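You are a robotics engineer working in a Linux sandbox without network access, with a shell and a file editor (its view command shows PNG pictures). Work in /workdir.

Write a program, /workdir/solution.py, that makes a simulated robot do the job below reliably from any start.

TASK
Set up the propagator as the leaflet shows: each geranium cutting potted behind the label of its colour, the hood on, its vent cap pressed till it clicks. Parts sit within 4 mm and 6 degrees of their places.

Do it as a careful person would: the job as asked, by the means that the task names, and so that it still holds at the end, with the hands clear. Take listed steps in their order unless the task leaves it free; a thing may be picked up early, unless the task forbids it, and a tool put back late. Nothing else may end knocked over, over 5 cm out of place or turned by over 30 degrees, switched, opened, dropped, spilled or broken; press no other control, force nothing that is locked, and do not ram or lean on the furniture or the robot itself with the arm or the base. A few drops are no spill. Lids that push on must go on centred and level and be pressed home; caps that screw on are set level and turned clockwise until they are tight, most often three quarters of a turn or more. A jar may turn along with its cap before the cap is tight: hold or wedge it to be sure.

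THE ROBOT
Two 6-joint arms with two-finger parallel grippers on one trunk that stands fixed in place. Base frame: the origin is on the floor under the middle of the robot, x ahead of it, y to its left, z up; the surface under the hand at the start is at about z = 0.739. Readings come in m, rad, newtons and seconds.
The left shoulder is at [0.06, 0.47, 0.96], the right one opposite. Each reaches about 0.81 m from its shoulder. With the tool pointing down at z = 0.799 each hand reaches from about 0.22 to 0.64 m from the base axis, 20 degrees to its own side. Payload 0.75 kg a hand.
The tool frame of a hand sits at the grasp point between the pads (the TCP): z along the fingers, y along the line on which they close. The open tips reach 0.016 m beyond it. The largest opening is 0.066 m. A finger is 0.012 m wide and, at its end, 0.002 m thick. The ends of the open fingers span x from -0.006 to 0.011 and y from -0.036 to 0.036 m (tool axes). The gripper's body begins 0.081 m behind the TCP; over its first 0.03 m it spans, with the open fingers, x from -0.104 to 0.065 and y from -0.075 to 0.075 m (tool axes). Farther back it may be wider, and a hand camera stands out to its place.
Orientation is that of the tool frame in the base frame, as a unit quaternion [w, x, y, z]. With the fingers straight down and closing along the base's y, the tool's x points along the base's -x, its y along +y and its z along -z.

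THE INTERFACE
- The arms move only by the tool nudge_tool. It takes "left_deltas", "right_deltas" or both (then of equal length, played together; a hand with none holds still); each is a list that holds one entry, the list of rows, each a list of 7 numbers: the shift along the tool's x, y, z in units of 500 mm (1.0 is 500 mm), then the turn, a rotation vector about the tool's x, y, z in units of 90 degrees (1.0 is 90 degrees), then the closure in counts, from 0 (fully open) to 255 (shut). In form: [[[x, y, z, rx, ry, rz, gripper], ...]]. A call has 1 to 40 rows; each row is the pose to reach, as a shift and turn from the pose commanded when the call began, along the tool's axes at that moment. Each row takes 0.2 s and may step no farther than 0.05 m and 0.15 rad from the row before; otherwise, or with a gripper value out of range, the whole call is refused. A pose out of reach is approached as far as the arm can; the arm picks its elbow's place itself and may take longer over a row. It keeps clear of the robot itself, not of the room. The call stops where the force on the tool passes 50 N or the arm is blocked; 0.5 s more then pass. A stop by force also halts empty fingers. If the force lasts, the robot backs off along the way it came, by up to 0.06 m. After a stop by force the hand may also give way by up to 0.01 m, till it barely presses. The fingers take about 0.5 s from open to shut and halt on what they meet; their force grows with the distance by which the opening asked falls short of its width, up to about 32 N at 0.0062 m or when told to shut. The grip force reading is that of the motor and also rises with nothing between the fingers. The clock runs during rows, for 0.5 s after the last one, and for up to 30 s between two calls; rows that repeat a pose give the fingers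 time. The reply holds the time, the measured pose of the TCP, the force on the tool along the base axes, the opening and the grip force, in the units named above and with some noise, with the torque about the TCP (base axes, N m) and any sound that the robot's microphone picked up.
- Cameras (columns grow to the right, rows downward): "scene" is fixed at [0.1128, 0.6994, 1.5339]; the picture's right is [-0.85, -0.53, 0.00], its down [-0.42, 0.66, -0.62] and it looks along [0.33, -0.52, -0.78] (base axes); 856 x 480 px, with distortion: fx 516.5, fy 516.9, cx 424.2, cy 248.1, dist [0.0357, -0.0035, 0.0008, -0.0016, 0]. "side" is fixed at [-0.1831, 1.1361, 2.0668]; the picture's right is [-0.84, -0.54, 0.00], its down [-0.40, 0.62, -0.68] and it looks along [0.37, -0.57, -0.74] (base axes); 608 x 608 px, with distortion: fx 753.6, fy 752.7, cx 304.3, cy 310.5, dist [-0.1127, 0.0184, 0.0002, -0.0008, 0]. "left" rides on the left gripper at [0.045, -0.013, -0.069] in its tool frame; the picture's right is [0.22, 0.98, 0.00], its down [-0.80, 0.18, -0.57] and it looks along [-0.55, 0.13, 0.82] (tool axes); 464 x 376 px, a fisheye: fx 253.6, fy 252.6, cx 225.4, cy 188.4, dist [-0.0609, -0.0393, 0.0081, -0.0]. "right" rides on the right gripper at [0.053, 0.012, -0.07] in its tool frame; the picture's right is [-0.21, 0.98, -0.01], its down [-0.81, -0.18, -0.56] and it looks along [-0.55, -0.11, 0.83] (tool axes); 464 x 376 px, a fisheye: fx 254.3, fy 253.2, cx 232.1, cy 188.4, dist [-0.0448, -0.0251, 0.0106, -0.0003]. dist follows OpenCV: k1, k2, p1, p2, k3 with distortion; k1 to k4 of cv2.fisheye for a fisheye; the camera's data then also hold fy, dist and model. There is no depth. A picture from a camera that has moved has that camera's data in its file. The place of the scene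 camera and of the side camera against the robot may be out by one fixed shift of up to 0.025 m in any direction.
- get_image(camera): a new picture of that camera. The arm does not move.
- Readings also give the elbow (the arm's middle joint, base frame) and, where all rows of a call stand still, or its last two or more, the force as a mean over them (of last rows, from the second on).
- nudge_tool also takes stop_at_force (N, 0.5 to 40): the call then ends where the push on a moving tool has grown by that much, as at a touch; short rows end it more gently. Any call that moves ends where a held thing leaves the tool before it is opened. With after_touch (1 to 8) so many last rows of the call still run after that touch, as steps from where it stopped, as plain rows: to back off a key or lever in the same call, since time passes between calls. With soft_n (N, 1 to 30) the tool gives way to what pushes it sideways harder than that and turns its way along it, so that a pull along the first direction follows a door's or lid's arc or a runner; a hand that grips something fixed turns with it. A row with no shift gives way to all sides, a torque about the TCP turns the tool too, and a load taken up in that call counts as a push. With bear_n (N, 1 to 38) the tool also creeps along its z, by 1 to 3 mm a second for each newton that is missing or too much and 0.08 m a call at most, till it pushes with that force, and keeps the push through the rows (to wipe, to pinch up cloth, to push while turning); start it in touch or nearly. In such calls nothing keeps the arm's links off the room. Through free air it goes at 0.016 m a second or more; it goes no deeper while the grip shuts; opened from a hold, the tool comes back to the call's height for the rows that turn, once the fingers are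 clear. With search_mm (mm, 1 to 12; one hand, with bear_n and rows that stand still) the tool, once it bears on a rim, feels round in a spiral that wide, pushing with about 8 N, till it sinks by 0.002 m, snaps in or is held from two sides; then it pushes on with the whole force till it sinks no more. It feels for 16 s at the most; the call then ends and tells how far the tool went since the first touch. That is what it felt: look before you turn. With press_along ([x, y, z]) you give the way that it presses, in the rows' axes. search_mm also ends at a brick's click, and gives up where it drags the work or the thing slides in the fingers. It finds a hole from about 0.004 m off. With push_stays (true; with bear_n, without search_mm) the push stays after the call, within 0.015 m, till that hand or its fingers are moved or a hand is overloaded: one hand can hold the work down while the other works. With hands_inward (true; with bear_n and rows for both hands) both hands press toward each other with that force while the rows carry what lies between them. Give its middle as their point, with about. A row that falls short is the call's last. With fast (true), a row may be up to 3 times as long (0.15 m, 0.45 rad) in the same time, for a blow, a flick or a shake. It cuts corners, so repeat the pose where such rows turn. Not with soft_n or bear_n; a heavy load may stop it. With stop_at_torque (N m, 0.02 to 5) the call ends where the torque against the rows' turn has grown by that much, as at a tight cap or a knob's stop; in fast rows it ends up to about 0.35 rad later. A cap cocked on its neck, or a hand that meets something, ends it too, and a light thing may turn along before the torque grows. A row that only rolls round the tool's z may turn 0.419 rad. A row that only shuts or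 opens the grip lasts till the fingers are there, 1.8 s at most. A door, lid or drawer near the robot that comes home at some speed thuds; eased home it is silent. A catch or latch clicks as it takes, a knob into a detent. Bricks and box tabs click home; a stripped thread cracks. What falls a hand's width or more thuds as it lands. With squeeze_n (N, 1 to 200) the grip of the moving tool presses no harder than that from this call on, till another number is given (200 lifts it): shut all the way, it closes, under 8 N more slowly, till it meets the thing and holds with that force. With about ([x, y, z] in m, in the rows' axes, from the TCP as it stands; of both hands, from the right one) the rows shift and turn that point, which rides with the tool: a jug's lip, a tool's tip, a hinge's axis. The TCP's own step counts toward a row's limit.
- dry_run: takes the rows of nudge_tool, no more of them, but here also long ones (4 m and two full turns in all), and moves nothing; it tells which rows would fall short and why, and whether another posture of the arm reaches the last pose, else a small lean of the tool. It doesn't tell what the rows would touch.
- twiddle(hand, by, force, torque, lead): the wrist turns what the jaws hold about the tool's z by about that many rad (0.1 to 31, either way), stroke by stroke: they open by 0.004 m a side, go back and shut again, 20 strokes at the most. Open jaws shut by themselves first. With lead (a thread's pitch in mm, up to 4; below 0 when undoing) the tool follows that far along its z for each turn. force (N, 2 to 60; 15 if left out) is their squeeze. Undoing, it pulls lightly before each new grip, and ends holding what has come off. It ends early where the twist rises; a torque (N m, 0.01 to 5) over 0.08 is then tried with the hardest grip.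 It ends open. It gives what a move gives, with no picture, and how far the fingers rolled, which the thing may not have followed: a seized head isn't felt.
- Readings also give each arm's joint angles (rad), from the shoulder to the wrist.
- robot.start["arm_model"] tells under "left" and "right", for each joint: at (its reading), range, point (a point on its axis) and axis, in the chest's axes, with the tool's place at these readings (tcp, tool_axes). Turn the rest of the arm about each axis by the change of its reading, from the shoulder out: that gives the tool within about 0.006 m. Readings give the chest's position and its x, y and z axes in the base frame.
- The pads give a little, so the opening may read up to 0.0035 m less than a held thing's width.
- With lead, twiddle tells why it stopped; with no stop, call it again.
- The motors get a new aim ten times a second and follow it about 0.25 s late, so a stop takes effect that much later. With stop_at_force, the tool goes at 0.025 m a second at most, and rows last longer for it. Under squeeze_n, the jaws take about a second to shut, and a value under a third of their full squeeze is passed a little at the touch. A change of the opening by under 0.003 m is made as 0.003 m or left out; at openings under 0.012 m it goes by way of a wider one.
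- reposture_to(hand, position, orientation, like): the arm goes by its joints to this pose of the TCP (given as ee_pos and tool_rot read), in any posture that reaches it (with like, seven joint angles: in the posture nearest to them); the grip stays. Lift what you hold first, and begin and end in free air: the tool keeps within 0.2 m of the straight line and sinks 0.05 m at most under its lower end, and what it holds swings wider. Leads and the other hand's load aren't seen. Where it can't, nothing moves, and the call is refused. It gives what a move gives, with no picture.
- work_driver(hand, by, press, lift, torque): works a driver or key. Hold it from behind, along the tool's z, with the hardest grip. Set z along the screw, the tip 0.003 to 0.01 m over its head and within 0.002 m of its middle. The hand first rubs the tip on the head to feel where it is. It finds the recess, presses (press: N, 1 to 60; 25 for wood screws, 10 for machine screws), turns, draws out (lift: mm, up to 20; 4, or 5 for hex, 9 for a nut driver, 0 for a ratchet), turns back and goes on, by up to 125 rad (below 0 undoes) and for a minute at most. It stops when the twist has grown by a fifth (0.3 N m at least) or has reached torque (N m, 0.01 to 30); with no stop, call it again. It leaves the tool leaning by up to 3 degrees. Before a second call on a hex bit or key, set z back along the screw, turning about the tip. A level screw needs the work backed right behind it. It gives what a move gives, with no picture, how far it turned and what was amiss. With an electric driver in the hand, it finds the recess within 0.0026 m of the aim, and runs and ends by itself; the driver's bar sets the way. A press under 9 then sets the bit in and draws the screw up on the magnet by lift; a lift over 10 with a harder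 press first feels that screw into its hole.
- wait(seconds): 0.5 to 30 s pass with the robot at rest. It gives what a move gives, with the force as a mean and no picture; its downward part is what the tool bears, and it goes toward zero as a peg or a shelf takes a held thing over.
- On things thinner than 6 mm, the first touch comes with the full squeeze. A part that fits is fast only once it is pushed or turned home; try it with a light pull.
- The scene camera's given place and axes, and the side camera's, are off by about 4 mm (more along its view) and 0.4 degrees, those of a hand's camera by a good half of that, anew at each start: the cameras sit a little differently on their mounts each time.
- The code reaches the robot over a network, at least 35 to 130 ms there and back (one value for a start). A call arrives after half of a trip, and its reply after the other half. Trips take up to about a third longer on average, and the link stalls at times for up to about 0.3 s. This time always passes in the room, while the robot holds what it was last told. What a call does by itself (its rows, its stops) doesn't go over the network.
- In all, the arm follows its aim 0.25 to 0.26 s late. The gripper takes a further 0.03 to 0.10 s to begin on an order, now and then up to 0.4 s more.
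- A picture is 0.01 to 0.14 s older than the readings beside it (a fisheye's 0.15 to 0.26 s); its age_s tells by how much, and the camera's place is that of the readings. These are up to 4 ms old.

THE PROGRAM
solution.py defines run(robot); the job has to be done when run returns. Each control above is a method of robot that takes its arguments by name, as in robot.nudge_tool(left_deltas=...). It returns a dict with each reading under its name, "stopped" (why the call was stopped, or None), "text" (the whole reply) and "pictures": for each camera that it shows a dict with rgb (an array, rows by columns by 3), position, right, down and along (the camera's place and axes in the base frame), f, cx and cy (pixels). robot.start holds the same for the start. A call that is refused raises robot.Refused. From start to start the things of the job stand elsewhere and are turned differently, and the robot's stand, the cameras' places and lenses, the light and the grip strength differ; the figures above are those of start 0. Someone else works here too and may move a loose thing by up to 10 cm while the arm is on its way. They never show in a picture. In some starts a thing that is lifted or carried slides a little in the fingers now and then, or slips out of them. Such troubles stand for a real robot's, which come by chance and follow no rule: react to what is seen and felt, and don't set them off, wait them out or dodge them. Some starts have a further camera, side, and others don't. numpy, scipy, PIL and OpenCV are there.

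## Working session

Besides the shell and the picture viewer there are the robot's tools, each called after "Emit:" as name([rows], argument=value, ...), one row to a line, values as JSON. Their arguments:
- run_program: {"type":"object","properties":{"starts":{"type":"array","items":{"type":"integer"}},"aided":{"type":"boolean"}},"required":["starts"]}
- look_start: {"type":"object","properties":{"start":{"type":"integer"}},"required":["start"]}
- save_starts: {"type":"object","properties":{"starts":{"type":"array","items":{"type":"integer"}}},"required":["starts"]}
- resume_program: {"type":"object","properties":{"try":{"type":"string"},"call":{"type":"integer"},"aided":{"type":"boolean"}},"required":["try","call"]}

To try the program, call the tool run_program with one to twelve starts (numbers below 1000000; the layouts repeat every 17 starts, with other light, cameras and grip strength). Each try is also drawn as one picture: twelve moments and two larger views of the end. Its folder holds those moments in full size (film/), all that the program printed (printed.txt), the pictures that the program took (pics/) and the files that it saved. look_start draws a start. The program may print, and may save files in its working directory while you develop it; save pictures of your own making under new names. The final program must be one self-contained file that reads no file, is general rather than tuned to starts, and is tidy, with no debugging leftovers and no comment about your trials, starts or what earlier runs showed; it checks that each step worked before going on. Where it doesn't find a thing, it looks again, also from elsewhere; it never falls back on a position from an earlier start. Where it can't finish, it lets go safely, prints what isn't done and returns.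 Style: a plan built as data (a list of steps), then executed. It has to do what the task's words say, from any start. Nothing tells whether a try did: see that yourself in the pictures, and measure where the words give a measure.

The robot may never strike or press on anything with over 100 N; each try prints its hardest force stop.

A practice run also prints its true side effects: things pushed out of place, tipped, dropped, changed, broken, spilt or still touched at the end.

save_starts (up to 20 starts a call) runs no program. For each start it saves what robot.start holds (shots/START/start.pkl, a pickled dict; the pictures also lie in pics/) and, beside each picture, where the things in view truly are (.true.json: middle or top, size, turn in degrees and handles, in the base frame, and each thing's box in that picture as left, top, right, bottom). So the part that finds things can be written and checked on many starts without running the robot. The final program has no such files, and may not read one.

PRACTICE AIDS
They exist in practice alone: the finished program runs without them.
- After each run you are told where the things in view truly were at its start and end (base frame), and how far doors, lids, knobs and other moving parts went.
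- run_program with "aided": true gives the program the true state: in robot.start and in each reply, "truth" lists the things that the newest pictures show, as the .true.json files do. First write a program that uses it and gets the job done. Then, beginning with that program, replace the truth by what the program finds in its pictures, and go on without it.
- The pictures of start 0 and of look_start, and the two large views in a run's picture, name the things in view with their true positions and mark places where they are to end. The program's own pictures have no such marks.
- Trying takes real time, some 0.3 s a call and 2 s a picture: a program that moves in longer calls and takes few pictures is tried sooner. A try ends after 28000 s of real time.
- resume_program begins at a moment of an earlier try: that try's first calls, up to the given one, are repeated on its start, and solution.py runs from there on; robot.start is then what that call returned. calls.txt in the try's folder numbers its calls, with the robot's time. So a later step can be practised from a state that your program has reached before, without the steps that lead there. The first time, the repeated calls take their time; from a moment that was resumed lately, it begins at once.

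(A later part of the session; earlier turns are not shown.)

```bash
cd /workdir && cat src/50_arm.py src/55_scene.py
```

```text
# ---------------------------------------------------------------- the arms

UPPER_ARM, FOREARM, HAND = np.array([0.05955, 0, 0.3]), 0.3, 0.1997
JOINT_RANGE = np.array([[-3.0, -1.0, 0.36, -2.9, 0.2, -3.0], [3.0, 1.21, 2.9, 2.9, 2.17, 3.0]])
FINGERTIP = np.array([4.1, 0, 15.85]) * MM
WIDEST = 66 * MM
ROW_TIME, TURN_RATE = 0.2, 0.65
BRISK, STEADY, GENTLE, CREEP = 0.2, 0.07, 0.025, 0.005

FINGERS = {side: finger_shape(side) for side in (-1, 1)}
HAND_SHAPE = Shape(0, [box("hand", (-35, 40), (-75, 75), (-150, -81)), box("hand", (-106, -30), (-30, 30), (-150, -81)),
                    box("hand", (30, 68), (-32, 32), (-115, -62)), box("hand", (-35, 35), (-45, 45), (-235, -150))])
LINK_SHAPES = (Shape(0, [box("hand", (-30, 85), (-55, 55), (-60, 335))]), Shape(0, [box("hand", (-30, 30), (-50, 50), (0, 310))]))


def links_of(joints):
    """Poses of upper arm, forearm and tool, seen from the shoulder."""
    upper = turn(Z * joints[0]) @ turn(Y * joints[1])
    fore = upper @ pose(UPPER_ARM, rotation(Y * joints[2]))
    wrist = fore @ pose(Z * FOREARM, rotation(Z * joints[3]) @ rotation(Y * joints[4]))
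    return upper, fore, wrist @ pose(Z * HAND, rotation(Z * joints[5]))


def joints_of(tool):
    """Joint angles, elbow up, for a tool pose seen from the shoulder. Out of reach, the arm is stretched."""
    wrist = tool[:3, 3] - tool[:3, 2] * HAND
    upper, crook = np.linalg.norm(UPPER_ARM), math.atan2(UPPER_ARM[0], UPPER_ARM[2])
    bend = math.acos(np.clip((wrist @ wrist - upper ** 2 - FOREARM ** 2) / (2 * upper * FOREARM), -1, 1))
    swing = math.atan2(wrist[1], wrist[0])
    lift = (math.atan2(math.hypot(*wrist[:2]), wrist[2]) - crook
            - math.atan2(FOREARM * math.sin(bend), upper + FOREARM * math.cos(bend)))
    rest = (rotation(Z * swing) @ rotation(Y * (lift + bend + crook))).T @ tool[:3, :3]
    return np.array([swing, lift, bend + crook, math.atan2(rest[1, 2], rest[0, 2]), lean(rest),
                     math.atan2(rest[2, 1], -rest[2, 0])])


def hand_pose(fingertip, yaw, pitch=0.0):
    """The tool with its fingertips at a point: pointing down, tilted by pitch toward the direction yaw."""
    return pose(fingertip, rotation(Z * yaw) @ rotation(Y * (math.pi - pitch))) @ pose(-FINGERTIP)


def in_mm(frame):
    return frame @ np.diag([MM, MM, MM, 1])


def hand_parts(tool, gap):
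    return [(HAND_SHAPE, in_mm(tool))] + [(FINGERS[side], in_mm(tool @ pose(Y * side * gap / 2))) for side in FINGERS]


def paced(path, speed):
    """Poses one row apart along a path, easing in and out."""
    clock = np.cumsum([0] + [max(far / speed, angle / min(TURN_RATE, 20 * speed), 1e-6) for far, angle in map(gap_between, path, path[1:])])
    strides = np.ones(math.ceil(clock[-1] / ROW_TIME) + 1)
    strides[[0, -1]] = 0.6, 0.4
    places = np.interp(np.cumsum(strides) / strides.sum() * clock[-1], clock, np.arange(len(path))) - 1e-9
    return [blend(path[int(place)], path[int(place) + 1], place % 1) for place in places]


class Trouble(Exception):
    """A step went wrong in a way that calls for a fresh look."""


class Arm:
    """Moves a hand to true poses: it allows for the believed calibration and for the lag of its soft joints."""

    def __init__(self, world, robot, side):
        self.world, self.robot, self.side = world, robot, side
        self.belief = belief = world.belief
        start = robot.start
        self.outward = 1 if side == "left" else -1
        self.shoulder = pose(np.add(start["chest position"], start["arm_model"][side]["point"][1]))
        self.stand = belief.add(spread([6, 6, 1], 0.2))
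        self.offsets = belief.add(np.array([0.8, 0.5, 0.5, 3, 2.5, 3.5]) * DEG)
        self.jitter = belief.add(np.zeros(6))
        self.mount = belief.add(spread([1.8, 1.8, 3], 0.25))
        self.closure, self.held = 0, None
        self._read(start)
        self.command = self.shoulder @ links_of(self.joints)[2]
        self.command_known = False
        self.lag = np.zeros((2, 6))
        self.direction = np.zeros(6)
        self.aim = self.joints

        self.lens = inverse(self.command) @ Picture(side, start["pictures"][side]).told
        self.tool = Frame(belief, np.r_[self.stand, self.offsets, self.jitter], lambda state: self._links(state, self.joints)[2])
        self.fingers = [Thing(world, f"{side} finger", FINGERS[way], scaled=False) for way in FINGERS]
        for finger, way in zip(self.fingers, FINGERS):
            jaw = Frame(belief, self.tool.index, lambda state, way=way: self.tool.at(state) @ pose(Y * way * self.gap / 2))
            finger.put(jaw, np.eye(4), spread([0, 0.1, 0], 0))

    def _read(self, reply):
        mirror = np.array([-1, 1, 1, -1, 1, -1]) if self.side == "left" else 1
        self.joints = np.delete(reply[f"{self.side}_joint angles"], 2) * mirror
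        self.gap = reply[f"{self.side}_finger_gap"]
        self.force = np.array(reply[f"{self.side}_ft_force"])
        self.forget_jitter()
        return reply

    def forget_jitter(self):
        self.belief.reset(self.jitter, np.full(6, 0.0008))

    def _links(self, state, joints):
        shoulder = self.shoulder @ twist(state[self.stand])
        return [shoulder @ link for link in links_of(joints + state[self.offsets] + state[self.jitter])]

    def camera(self):
        joints = self.joints
        return Frame(self.belief, np.r_[self.tool.index, self.mount],
                     lambda state: self._links(state, joints)[2] @ self.lens @ twist(state[self.mount]))

    def screens(self, camera):
        """The arm's parts that can hide things from a camera."""
        *links, tool = self._links(self.belief.mean, self.joints)
        parts = [*zip(LINK_SHAPES, map(in_mm, links)), *hand_parts(tool, self.gap)]
        return parts[-2:] if camera == self.side else parts

    def joints_for(self, tool):
        state = self.belief.mean
        return joints_of(inverse(self.shoulder @ twist(state[self.stand])) @ tool) - state[self.offsets]

    def leeway(self, tool):
        """How far, in rad, the joints stay from their limits at this pose: negative where it is out of reach."""
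        joints = self.joints_for(tool)
        return min((joints - JOINT_RANGE[0]).min(), (JOINT_RANGE[1] - joints).min())

    def drawn_in(self, tool):
        """The pose, brought toward the shoulder as far as the arm's length requires."""
        inward = pose(unit((self.shoulder[:3, 3] - tool[:3, 3]) * [1, 1, 0]) * 3 * MM)
        for _ in range(100):
            joints = self.joints_for(tool)
            if joints[2] > JOINT_RANGE[0, 2] and joints[1] < JOINT_RANGE[1, 1]:
                break
            tool = inward @ tool
        return tool

    def _command_for(self, joints):
        """The pose to ask for so that the joints, which sag and rub, come to rest at these angles."""
        self.direction = np.clip(self.direction + (joints - self.aim) / 0.0015, -1, 1)
        self.aim = joints
        reach = np.linalg.norm(moved(links_of(joints)[1], Z * FOREARM)[:2])
        sag = np.array([0, -4 - 45 * reach, -7, 0, 0, 0]) / 1000
        friction = np.array([2.5, 6 + 23 * reach, 4, 2, 2, 2.5]) / 1000
        learnt = self.lag.mean(0) + self.direction * (self.lag[1] - self.lag[0]) / 2
        asked = joints + sag + friction * self.direction + learnt
        return self.shoulder @ links_of(np.clip(asked, JOINT_RANGE[0] - 0.03, JOINT_RANGE[1] + 0.01))[2]

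    def _learn(self):
        miss = np.clip(self.aim - self.joints, -0.03, 0.03)
        shares = np.full((2, 6), 0.75)
        shares[int(self.direction[1] < 0), 1] = 0.2
        self.lag = np.clip(self.lag + shares * miss, -0.06, 0.06)
        self.aim = self.aim - 0.75 * miss
        self.command_known &= bool(np.abs(self.lag).max() < 0.045)

    def send(self, commands, closing=0, **options):
        """Play commanded poses, one a row, while the fingers close by so many counts a row."""
        poses = []
        for before, after in zip([self.command, *commands], commands):
            far, angle = gap_between(before, after)
            count = max(1, math.ceil(far / 0.049), math.ceil(angle / 0.148))
            poses += [blend(before, after, (number + 1) / count) for number in range(count)]
        for first in range(0, len(poses), 20):
            steps = [inverse(self.command) @ each for each in poses[first:first + 20]]
            rows = []
            for step in steps:
                self.closure = min(255, self.closure + closing)
                rows.append([*(step[:3, 3] / 0.5).tolist(), *(rotation_vector(step) / (90 * DEG)).tolist(), self.closure])
            reply = self._read(self.robot.nudge_tool(**{f"{self.side}_deltas": [rows]}, **options))
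            self.command = poses[first + len(steps) - 1]
            if reply["stopped"] or "out of reach" in reply["text"]:
                self.command_known = False
            if reply["stopped"]:
                self.command = self.shoulder @ links_of(self.joints)[2]
                break
        return reply

    def follow(self, path, speed=STEADY, touching=False):
        """Move the tool along true poses. In free air, what it falls short by is allowed for from then on."""
        commands = [self._command_for(self.joints_for(self.drawn_in(tool))) for tool in paced([self.tool.pose, *path], speed)]
        reply = self.send(commands + commands[-1:])
        if reply["stopped"]:
            raise Trouble(f"the {self.side} arm was stopped: {reply['stopped']}")
        if not touching:
            self._learn()

    def travel(self, goal):
        """Rise above everything on the table, swing over and come down to the goal."""
        start = self.tool.pose
        if not self.command_known:
            self.follow([self._aloft(start)])
            self._renew_command()
            start = self.tool.pose
        self.follow([*map(self._aloft, self._swing(start, goal)), goal], BRISK)

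    def _swing(self, start, goal):
        """Poses that carry the wrist round the shoulder and turn the hand the way that its last joint allows."""
        ends = [moved(tool, -Z * HAND) - self.shoulder[:3, 3] for tool in (start, goal)]
        polar = np.array([[math.atan2(y, x), math.hypot(x, y), z] for x, y, z in ends])
        change = self.joints_for(goal) - self.joints_for(start)
        axes = goal[:3, :3] @ start[:3, :3].T
        rough = change[0] - change[5]
        yaw = rough + wrapped(math.atan2(axes[1, 0] - axes[0, 1], axes[0, 0] + axes[1, 1]) - rough)
        tilt = rotation_vector(rotation(-Z * yaw) @ axes)
        for share in np.linspace(0, 1, 13):
            angle, radius, height = polar[0] + share * (polar[1] - polar[0])
            wrist = self.shoulder[:3, 3] + [radius * math.cos(angle), radius * math.sin(angle), height]
            yield pose(wrist, rotation(Z * yaw * share) @ rotation(tilt * share) @ start[:3, :3]) @ pose(Z * HAND)

    def _aloft(self, tool):
        parts = hand_parts(tool, self.gap)
        if self.held:
            parts.append((self.held.shape, tool @ inverse(self.tool.pose) @ self.held.model))
        lowest = min(moved(model, shape.corners)[:, 2].min() for shape, model in parts)
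        return raised(tool, max(0.0, self.world.ceiling() - lowest))

    def _renew_command(self):
        """After a stop the commanded pose is unknown: set it afresh, where the hand is."""
        x, y, z, w = Rotation.from_matrix(self.command[:3, :3]).as_quat().tolist()
        self.lag[:] = 0
        self._read(self.robot.reposture_to(hand=self.side, position=self.command[:3, 3].tolist(), orientation=[w, x, y, z]))
        self.command_known = True

    def view(self, point, swerve=0.0, pitch=0.0, distance=0.3):
        """A tool pose from which the hand's camera faces a point. swerve turns it from the shoulder's line of sight."""
        x, y, _ = point - self.shoulder[:3, 3]
        return self.facing(point, hand_pose((0, 0, 0), math.atan2(y, x) + swerve, pitch), distance)

    def facing(self, point, tool, distance):
        """The tool pose shifted so that the hand's camera faces a point from that far."""
        return self.drawn_in(self._aloft(pose(point - moved(tool @ self.lens, Z * distance)) @ tool))

    def park(self):
        spot = self.shoulder[:3, 3] + [0.25, 0.2 * self.outward, 0.04]
        goal = hand_pose(spot, 30 * DEG * self.outward)
        if gap_between(self.tool.pose, goal)[0] > 0.06:
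            self.travel(goal)

    def open_to(self, gap):
        closure = round(255 * max(0.0, 1 - gap / WIDEST))
        if closure != self.closure:
            self.closure = closure
            self.send([self.command])

    def shut(self, squeeze):
        self.send([self.command] * ((255 - self.closure) // 15 + 3), closing=15, squeeze_n=squeeze)

    def bear_down(self, force):
        """Push straight down on what the fingertips touch. Gives the robot's report."""
        reply = self.send([self.command] * 12, bear_n=force, press_along=(-self.tool.pose[2, :3]).tolist())
        self.command_known = False
        return reply["text"]


# ---------------------------------------------------------------- the table and what is on it

TABLE_HEIGHT = 0.739
LEAFLET_ORDER = ("red", "white", "pink", "purple")  # from the robot's left to its right
WELL_SEEN = 0.5


ROUND = 24


@dataclass(frozen=True)
class Grip:
    """Where the fingertips hold a thing (mm), the hand's yaw against it (degrees), and gaps between the pads (mm)."""
    point: tuple
    yaw: float
    width: float
    opening: float
    parting: float
    drawback: float = 0.0


@dataclass(frozen=True)
class Kind:
    """How a kind of part is handled. Heights are mm above its seat."""
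    turns: int  # how many turns about its upright axis leave it the same
    grips: tuple = ()
    squeeze: float = 0.0
    entry: float = 0.0  # where it can first touch what takes it
    release: float = 0.0
    play: float = 2.0  # how far off it may be at the entry
    cant: tuple = (0, 0)  # degrees by which one corner leads, along and across
    sweep: tuple = (0, 0)  # mm that this corner enters short of its place and is then slid past it
    bite: float = 4.0  # how deep the corner is in while it slides
    visibility: float = WELL_SEEN  # the least share of its edges that a picture shows
    tumbles: tuple = ()  # tilts in which it comes to rest when it falls over


BASE = Kind(2)
RACK = Kind(2, visibility=0.4)
GRID = Kind(1, tuple(Grip((0, POT_ROW, 1.5), yaw, 20, 36, 30) for yaw in (90, -90)), squeeze=25,
            entry=12, release=0, play=1.5, cant=(1.7, 5), sweep=(2, 2), bite=4.5)
POT = Kind(ROUND, (Grip((0, 0, 43), 0, 56, 66, 64),), squeeze=12, entry=29, release=2, tumbles=(78, 180))
CUTTING = Kind(ROUND, (Grip((0, 0, 32), 0, 38, 62, 58),), squeeze=6, entry=48, release=18, visibility=0.4, tumbles=(83,))
LABEL = Kind(2, (Grip((0, 0, 50), 0, 3, 22, 14), Grip((0, 0, 48), 90, 18, 34, 26, drawback=30)), squeeze=30,
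             entry=28, release=2, play=0.9, cant=(10, 0), sweep=(1.2, 0.7), bite=3, visibility=0.4, tumbles=(90,))
HOOD = Kind(1, tuple(Grip((0, 0, 103), yaw, 48, 64, 60) for yaw in (90, -90)), squeeze=32,
            entry=7, release=0, play=1.8, cant=(1.2, 3), sweep=(2.5, 2.5), bite=3.5, visibility=0.3)
CAP = Kind(ROUND, (Grip((0, 0, 11), 0, 31, 48, 42),), squeeze=20, entry=8, release=3, play=0.8, bite=2, tumbles=(46, 180))


class Part(Thing):
    def __init__(self, world, name, shape, kind):
        super().__init__(world, name, shape)
        self.kind = kind
        self.last_seen = None

    def lose(self):
        self.last_seen, self.parent = self.middle, None

    def turns(self):
        return [turn(Z * angle) for angle in np.linspace(0, 2 * math.pi, self.kind.turns, endpoint=False)]

    def rest(self, tilt=0, height=0):
        """The part's pose, at the nominal size, when it rests with that tilt on a level so many mm over the table."""
        tilted = turn(X * tilt * DEG)
        corners = self.shape.solids[0].corners if self.kind is CUTTING else self.shape.corners
        return raised(tilted, (height - moved(tilted, corners)[:, 2].min()) * MM)

    def lay(self, parent, where):
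        """Let the part ride on a parent, at a pose given in the base frame."""
        local = inverse(parent.pose) @ where
        local[:3, 3] /= self.world.size if isinstance(parent, Thing) else 1
        self.put(parent, local, np.zeros(6))

    def doubt(self, shift, tilt):
        """Allow that the part has moved on its parent by about so many mm and degrees, in the ways that it can."""
        if self.parent is self.world.table:
            about, freedom = pose(self.middle), [1, 1, 0.3 * (self.kind is LABEL), 0, 0, 1]
        elif isinstance(self.parent, Thing):
            about, freedom = pose(self.middle), np.ones(6)
        else:
            about, freedom = self.parent.pose @ pose(FINGERTIP), [1, 0.3, 1, 0.6, 1, 0.3]
        step = inverse(self.pose) @ about
        axes = step[:3, :3]
        root = np.block([[axes, np.cross(step[:3, 3], axes.T).T], [0 * axes, axes]]) * spread(shift, tilt) * freedom
        root[5] *= self.kind.turns != ROUND
        self.belief.loosen(self.own, root)

    def family(self):
        """The part and all that rides on it."""
        return [self] + [rider for part in self.world.parts.values() if part.parent is self for rider in part.family()]

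    def root(self):
        return self.parent.root() if isinstance(self.parent, Part) else self


class World:
    def __init__(self, robot):
        self.robot = robot
        self.belief = belief = Belief()
        self.size_index = belief.add([0.03], 0.98)[0]
        height = belief.add([0.012], TABLE_HEIGHT)
        self.table = Frame(belief, height, lambda state: pose(Z * state[height]))
        self.arms = {side: Arm(self, robot, side) for side in ("left", "right")}
        self.fixed_cameras = {name: self._fixed_camera(Picture(name, data))
                              for name, data in robot.start["pictures"].items() if name not in self.arms}
        colours = sorted(LEAFLET_ORDER, key="white".__eq__)
        kit = [("base", base_shape(), BASE), ("grid", grid_shape(), GRID),
               *((f"{colour} pot", pot_shape(), POT) for colour in colours),
               ("hood", hood_shape(), HOOD), ("rack", rack_shape(), RACK), ("cap", cap_shape(), CAP),
               *((f"{colour} cutting", cutting_shape(colour), CUTTING) for colour in colours),
               *((f"{colour} label", label_shape(colour), LABEL) for colour in colours)]
        self.parts = {name: Part(self, name, shape, kind) for name, shape, kind in kit}

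    def _fixed_camera(self, picture):
        error = self.belief.add(spread(13, 0.5))
        return Frame(self.belief, error, lambda state: picture.told @ twist(state[error]))

    @property
    def size(self):
        return self.belief.mean[self.size_index]

    def known(self):
        return [part for part in self.parts.values() if part.root().parent]

    def standing(self):
        return [part for part in self.known() if all(part is not arm.held for arm in self.arms.values())]

    def obstacles(self, *exempt):
        return [(part.shape, part.model) for part in self.standing() if part not in exempt]

    def ceiling(self):
        """A height that clears everything on the table."""
        tops = [moved(model, shape.corners)[:, 2].max() for shape, model in self.obstacles()]
        return max([self.table.pose[2, 3] + 0.115, *tops]) + 0.025

    def make_room(self, arm):
        for other in self.arms.values():
            if other is not arm:
                other.park()

    def picture(self, camera):
        return self.situate(Picture(camera, self.robot.get_image(camera=camera)["pictures"][camera]))

    def situate(self, picture):
        picture.camera = self.fixed_cameras.get(picture.name) or self.arms[picture.name].camera()
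        picture.screens = [part for arm in self.arms.values() for part in arm.screens(picture.name)]
        return picture

    def fit(self, picture, things, needed=0.0):
        """Fit things together, leaving out those that the picture doesn't bear out.

        Gives the share of their edges that was found, or None if they aren't in view."""
        fit = Fit(self, picture, things).search().refine()
        if not fit.edges:
            return None
        support = fit.support
        overall = np.average(list(support.values()), weights=[edges.share.sum() for edges in fit.edges.values()])
        if overall >= needed:
            borne_out = [thing for thing in support if support[thing] >= min(WELL_SEEN, needed or 1)]
            if len(borne_out) < len(support):
                fit.keep(borne_out).refine((2.5, 2))
            if fit.edges:
                fit.accept()
        return overall

    def track(self, picture, part):
        """Follow a part with all that rides on it, searching ever wider. False if it is gone, None if out of view."""
        for shift, tilt, margin in ((0, 0, 0), (8, 4, 0.1), (25, 10, 0.2)):
            cov = self.belief.cov.copy()
            part.doubt(shift, tilt)
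            needed = part.kind.visibility + margin
            support = self.fit(picture, part.family(), needed)
            if support is None and not shift:
                return None
            if support is not None and support >= needed:
                return True
            self.belief.cov = cov
        return False
```

```bash
cd /workdir && cat src/60_survey.py src/65_lookout.py src/70_handling.py
```

```text
# ---------------------------------------------------------------- finding things by their colours

# Ranges of hue (degrees), chroma and brightness, all taken against the grey of the table.
ANY = (-999, 999)
SHADES = {
    "clay": ((9, 29), (0.45, 9), ANY), "red": ((-10, 11), (0.42, 9), ANY), "pink": ((-48, -12), (0.3, 9), ANY),
    "purple": ((-108, -58), (0.22, 9), ANY), "white": (ANY, (-1, 0.18), (0.1, 9)), "yellow": ((42, 70), (0.3, 9), (0, 9)),
    "green": ((108, 183), (0.1, 9), (-9, 0.1)), "wood": ((22, 52), (0.22, 0.62), (-9, 0.2)),
    "dark": (ANY, (-1, 0.6), (-9, -0.5)), "pale": (ANY, (-1, 0.18), (0.15, 9)), "clear": (ANY, (-1, 0.3), (0.1, 9)),
}
SOFTNESS = (7, 0.08, 0.4)
CELL = 3 * MM
MAP_CORNER, MAP_CELLS = np.array([0.17, -0.5]), (230, 460)
CONVINCING = 0.22


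class View:
    """A picture made ready for looking up colours at points in the room."""

    def __init__(self, world, picture):
        self.picture, self.camera = picture, picture.camera.pose
        rows, columns = picture.rgb.shape[:2]
        pixels = np.stack(np.meshgrid(np.arange(0, columns, 4), np.arange(0, rows, 4)), -1)
        self.rays = picture.rays(pixels) @ self.camera[:3, :3].T
        self.depth = np.where(picture.shows(pixels), 9.0, 0).astype(np.float32)
        self.hide(picture.screens, 6)
        spots = np.stack(np.meshgrid(np.arange(0.3, 0.7, 0.01), np.arange(-0.2, 0.6, 0.01), world.table.pose[2, 3]), -1)
        pixels, seen = self.locate(spots.reshape(-1, 3))
        grey = np.median(lookup(picture.plain, pixels[seen]) if seen.sum() > 100 else picture.plain[picture.usable > 0], 0)
        colour = np.log(((picture.plain - 16) / np.maximum(grey - 16, 1) + 0.125) / 1.125)
        warm, green = colour @ [1, -0.5, -0.5], colour @ [0, 0.866, -0.866]
        self.features = ((np.degrees(np.arctan2(green, warm)) + 150) % 360 - 150, np.hypot(warm, green), colour.mean(2))

    def hide(self, placed, margin):
        hits = first_hits(placed, self.camera[:3, 3], self.rays.reshape(-1, 3), margin)[0]
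        self.depth = np.minimum(self.depth, hits.reshape(self.depth.shape)).astype(np.float32)

    def locate(self, points):
        """Pixels of points, and whether nothing known hides them."""
        local = moved(inverse(self.camera), points)
        pixels = self.picture.project(local)
        columns, rows = np.clip(np.round(pixels / 4), 0, np.array(self.depth.shape[::-1]) - 1).astype(int).T
        return pixels, self.depth[rows, columns] > np.linalg.norm(local, axis=-1)

    def likeness(self, shade):
        result = 1
        for feature, (low, high), soft in zip(self.features, SHADES[shade], SOFTNESS):
            result = result * np.clip(np.minimum(feature - low, high - feature) / soft + 0.5, 0, 1)
        return result.astype(np.float32)


class Survey:
    """Slides a part's swatches over maps of the table that tell, level by level, where the pictures agree on a shade."""

    def __init__(self, world, pictures, known):
        self.world = world
        self.views = [View(world, picture) for picture in pictures]
        self.likeness, self.layers = {}, {}
        self.allow_for(known)

    def allow_for(self, parts):
        self.layers.clear()
        for view in self.views:
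            view.hide([(part.shape, part.model) for part in parts], 1.5)

    def evidence(self, shade, points):
        if shade not in self.likeness:
            self.likeness[shade] = [view.likeness(shade) for view in self.views]
        total = count = 0
        for view, likeness in zip(self.views, self.likeness[shade]):
            pixels, seen = view.locate(points)
            seen &= points[:, 2] > self.world.table.pose[2, 3] - CELL
            total, count = total + lookup(likeness, pixels) * seen, count + seen
        return total / np.maximum(count, min(len(self.views), 2.5)), count > 0

    def layer(self, shade, level):
        if (shade, level) not in self.layers:
            cells = np.indices(MAP_CELLS).reshape(2, -1).T * CELL + MAP_CORNER
            points = np.c_[cells, np.full(len(cells), self.world.table.pose[2, 3] + level * 2 * CELL)]
            self.layers[shade, level] = np.pad(self.evidence(shade, points)[0].reshape(MAP_CELLS).astype(np.float32), 80)
        return self.layers[shade, level]

    def _mean_map(self, shade, points):
        total = 0
        for x, y, level in np.round(points / [CELL, CELL, 2 * CELL]).astype(int) + [80, 80, 0]:
            total = total + self.layer(shade, level)[x:x + MAP_CELLS[0], y:y + MAP_CELLS[1]]
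        return total / len(points)

    def search(self, part, rests, near, radius):
        """The best score and pose for a part that rests in one of these ways, likely within a radius of a point."""
        world, best = self.world, (-1.0, None)
        cells = np.moveaxis(np.indices(MAP_CELLS), 0, 2) * CELL + MAP_CORNER
        remoteness = np.maximum(0, np.linalg.norm(cells - near[:2], axis=2) - radius) * 2
        for rest in rests:
            arc = 2 * math.pi / (part.kind.turns if abs(rest[2, 2]) > 0.99 else 1)
            for yaw in np.arange(0, arc, min(15 * DEG, 9 / part.shape.radius)):
                place = turn(Z * yaw) @ pose(rest[:3, 3] * world.size, rest[:3, :3])
                score = np.min([self._mean_map(shade, moved(place, inside[:, :3] * MM * world.size))
                                - self._mean_map(shade, moved(place, outside[:, :3] * MM * world.size))
                                for shade, inside, outside in part.shape.swatches], 0) - remoteness
                peak = np.unravel_index(score.argmax(), score.shape)
                if score[peak] > best[0]:
                    best = score[peak], world.table.pose @ pose([*cells[peak], 0]) @ place
        return best

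    def score(self, part):
        """How well the pictures show a part where it is believed to be."""
        scores = []
        for shade, *samples in part.shape.swatches:
            (inside, seen), (outside, _) = (self.evidence(shade, moved(part.model, each[:, :3])) for each in samples)
            scores += [inside[seen].mean() - outside.mean()] if seen.any() else []
        return min(scores, default=0.0)


AHEAD = np.array([0.5, 0.15, TABLE_HEIGHT])
# Where each hand's camera is aimed, from the base's middle (m), with the hand's swerve and pitch (degrees).
OUTLOOKS = {
    "right": [(-0.07, -0.1, 0, 0), (-0.05, -0.2, 55, -10), (0.05, -0.2, -55, 10), (0.1, -0.2, 0, 15)],
    "left": [(-0.07, 0.1, 0, 0), (0.12, 0, 0, 15), (0.05, 0.15, -55, 10), (-0.02, 0.2, 55, -10), (0.08, 0.3, 0, -10),
             (0.06, 0.28, -65, -15)],
}


class Lookout:
    """Finds the parts, at first and whenever one is not where it was thought to be."""

    def __init__(self, world):
        self.world = world
        self.tabletop = None

    def fixed_pictures(self):
        for arm in self.world.arms.values():
            arm.park()
        return [self.world.picture(camera) for camera in sorted(self.world.fixed_cameras)]

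    def picture_of(self, arm, point, swerve, pitch, distance=0.3):
        self.world.make_room(arm)
        arm.travel(arm.view(point, swerve * DEG, pitch * DEG, distance))
        return self.world.picture(arm.side)

    def first_survey(self):
        """Calibrate all cameras on the large parts, then find the rest in all pictures together."""
        world, parts = self.world, self.world.parts
        pictures = self.fixed_pictures()
        for picture in pictures:
            self.register(picture)
        for side, outlooks in OUTLOOKS.items():
            for x, y, swerve, pitch in outlooks:
                middle = parts["base"].middle if parts["base"].parent else AHEAD
                pictures.append(self.picture_of(world.arms[side], middle + [x, y, 0], swerve, pitch))
                self.register(pictures[-1])
            world.fit(pictures[-1], world.arms[side].fingers)
        self.find(pictures, [part for part in parts.values() if not part.parent])
        feet = [moved(part.model, part.shape.corners)[:, :2] for part in world.known()]
        self.tabletop = ConvexHull(np.vstack(feet)).equations if feet else None

    def register(self, picture):
        """Fit a picture to the known parts, and take up further landmarks that it shows beyond doubt."""
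        world = self.world
        known = world.known()
        if known and (world.fit(picture, known, WELL_SEEN) or 0) < WELL_SEEN:
            return
        for part in world.parts.values():
            if part.kind in (BASE, GRID, POT) and not part.parent:
                score, place = Survey(world, [picture], world.known()).search(part, [part.rest()], *self.whereabouts(part))
                part.lay(world.table, place)
                part.doubt(5, 3)
                fit = Fit(world, picture, [part]).search()
                part.doubt(40, 15)
                if score > CONVINCING and fit.refine().support.get(part, 0) > 0.65:
                    fit.accept()
                else:
                    part.parent = None

    def whereabouts(self, part):
        """A point and a radius within which a part is to be expected."""
        parts = self.world.parts
        if part.last_seen is not None:
            return part.last_seen, 0.2
        if part.kind is LABEL and parts["rack"].parent:
            return parts["rack"].middle, 0.11
        return (parts["base"].middle, 0.42) if parts["base"].parent else (AHEAD, 0.5)

    def find(self, pictures, parts, fallen=False):
        world = self.world
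        survey = Survey(world, pictures, world.standing())
        for part in parts:
            levels = [RACK_PLATE * (part.kind is LABEL)] + [0, 36] * fallen
            rests = [part.rest(tilt, level) for tilt in (0, *part.kind.tumbles * fallen) for level in set(levels)]
            score, place = survey.search(part, rests, *self.whereabouts(part))
            if score > CONVINCING:
                self.adopt(pictures, part, place)
                survey.allow_for([part])

    def adopt(self, pictures, part, place):
        """Take a part to be near a pose, and let its edges in the pictures tell more closely."""
        world, rack = self.world, self.world.parts["rack"]
        if part.kind is LABEL and lean(place) < 0.1 and rack.parent and np.linalg.norm(place[:3, 3] - rack.middle) < 0.1:
            place[:3, :3] = rack.pose[:3, :3]
        if part.kind in (BASE, HOOD) and place[1, 0] > 0:
            place = place @ turn(Z * math.pi)
        part.lay(world.table, place)
        part.doubt(4, 6)
        for picture in sorted(pictures, key=lambda each: np.linalg.norm(each.camera.pose[:3, 3] - part.middle))[:4]:
            for arm in world.arms.values():
                arm.forget_jitter()
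            world.fit(picture, part.family(), part.kind.visibility)

    def find_again(self):
        """Look for the parts whose places aren't known, from more and more sides."""
        world = self.world
        pictures = self.fixed_pictures()
        for part in world.parts.values():
            for offset in ((0, 0, 0), (-0.1, 0.12, 0), (0.05, -0.15, 0)):
                if part.parent or part.kind is RACK:
                    break
                point = self.whereabouts(part)[0] + offset
                point[2] = world.table.pose[2, 3] + 0.03
                free = [arm for arm in world.arms.values() if not arm.held]
                arm = min(free, key=lambda each: np.linalg.norm(each.shoulder[:3, 3] - point))
                pictures += [self.picture_of(arm, point, swerve, pitch) for swerve, pitch in ((-60, -5), (0, -20), (60, -5))]
                self.find(pictures, [part], fallen=bool(part.kind.tumbles))


# ---------------------------------------------------------------- choosing how to hold and carry a part

PITCHES = np.array([0, 7, -7, 14, -14, 21, -21, 28, -28, 34, 40, 45, 50, 55]) * DEG
TURNING_PITCHES = np.array([90, -90, 45, -45, 35, -35, 55, -55, 70, -70, 110, -110, 130, -130, 20, -20, 180]) * DEG
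DETOUR = 12.0


@dataclass
class Seat:
    """Where a part is to go: on which parent, and at what pose on it in a kit of the nominal size."""
    parent: object
    local: np.ndarray

    def pose(self, world):
        scale = world.size if isinstance(self.parent, Part) else 1
        return self.parent.pose @ pose(self.local[:3, 3] * scale, self.local[:3, :3])


@dataclass
class Hold:
    cost: float
    arm: Arm = None
    grip: Grip = None
    tool: np.ndarray = None  # in the part's frame
    seat: Seat = None


def awkwardness(arm, tool, gap, obstacles):
    """The cost of a tool pose: tilt, nearness to the joints' limits and to other things. Infinite if it can't be had."""
    leeway = min(arm.leeway(tool), arm.leeway(raised(tool, 0.06)))
    if leeway < 0.02:
        return math.inf
    parts = hand_parts(tool, gap)
    room = clearance(parts, obstacles)
    body, *fingers = ((moved(model, shape.corners)[:, 2].min() - arm.world.table.pose[2, 3]) / MM for shape, model in parts)
    room = min(room, body)
    if room < 1.5 or min(fingers) < -3:
        return math.inf
    tilt = math.pi - lean(tool)
    stretch = max(0.0, np.linalg.norm(moved(tool, -Z * HAND) - arm.shoulder[:3, 3]) - 0.5)
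    return ((tilt / 0.4) ** 2 + (stretch / 0.035) ** 2 + (max(0.0, 0.25 - leeway) / 0.12) ** 2 + (6 / room) ** 2
            + 0.04 * arm.joints_for(tool)[5] ** 2)


def choose_hold(world, part, start, seat, bound=math.inf):
    """The easiest way to take a part at a pose and let it go at a seat, if there is one that costs less than a bound."""
    around_start, around_goal = world.obstacles(part, part.parent), world.obstacles(part, seat.parent)
    goal = raised(seat.pose(world), part.kind.release * MM * isinstance(seat.parent, Part))
    pitches = PITCHES if max(lean(start), lean(goal)) < 0.3 else TURNING_PITCHES
    best = Hold(bound)
    for grip, pitch, arm in itertools.product(part.kind.grips, pitches, world.arms.values()):
        if grip.drawback + 2 * (pitch / 0.4) ** 2 * (pitches is PITCHES) >= best.cost:
            continue
        plain = hand_pose(np.array(grip.point) * MM * world.size, grip.yaw * DEG, pitch)
        tools = [each @ plain for each in part.turns()]
        leaving = grip.drawback + min(awkwardness(arm, goal @ tool, grip.parting * MM, around_goal) for tool in tools)
        for tool in tools if leaving < best.cost else ():
            cost = leaving + awkwardness(arm, start @ tool, grip.opening * MM, around_start)
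            if cost < best.cost:
                best = Hold(cost, arm, grip, tool, seat)
    return best


def stopovers(world, part, tabletop):
    """A few free places on the table where a part can be put down to be taken anew."""
    shoulders = np.array([arm.shoulder[:2, 3] for arm in world.arms.values()])
    spots = np.indices(np.array(MAP_CELLS) // 7).reshape(2, -1).T * 7 * CELL + MAP_CORNER
    spots = spots[(spots @ tabletop[:, :2].T + tabletop[:, 2]).max(1) < -0.04]
    reaches = np.linalg.norm(spots[:, None] - shoulders, axis=2)
    rests = [turn(Z * heading(part.pose)) @ part.rest()] * (part.kind is not LABEL)
    if lean(part.pose) > 0.3 and part.kind.tumbles:
        rests += [turn(Z * yaw * DEG) @ part.rest(part.kind.tumbles[0]) for yaw in range(0, 360, 60)]
    obstacles = world.obstacles(part)
    for rest, remoteness in itertools.product(rests, (reaches.max(1), abs(reaches.min(1) - 0.4))):
        seats = (Seat(world.table, pose([*spot, rest[2, 3] * world.size], rest[:3, :3])) for spot in spots[remoteness.argsort()])
        for room in (25, 60):
            yield from itertools.islice((seat for seat in seats if clearance(
                [(part.shape, in_mm(seat.pose(world)))], obstacles, room) >= room), 1)


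def choose_route(world, part, seat, tabletop):
    """The hold with which a part starts for its seat: directly, or toward a stopover if that is much easier."""
    best = choose_hold(world, part, part.pose, seat)
    bound = best.cost - DETOUR
    for stop in stopovers(world, part, tabletop) if bound > 4 else ():
        first = choose_hold(world, part, part.pose, stop, bound)
        if first.arm:
            second = choose_hold(world, part, stop.pose(world), seat, bound - first.cost)
            if second.arm:
                best, bound = first, first.cost + second.cost
    return best
```

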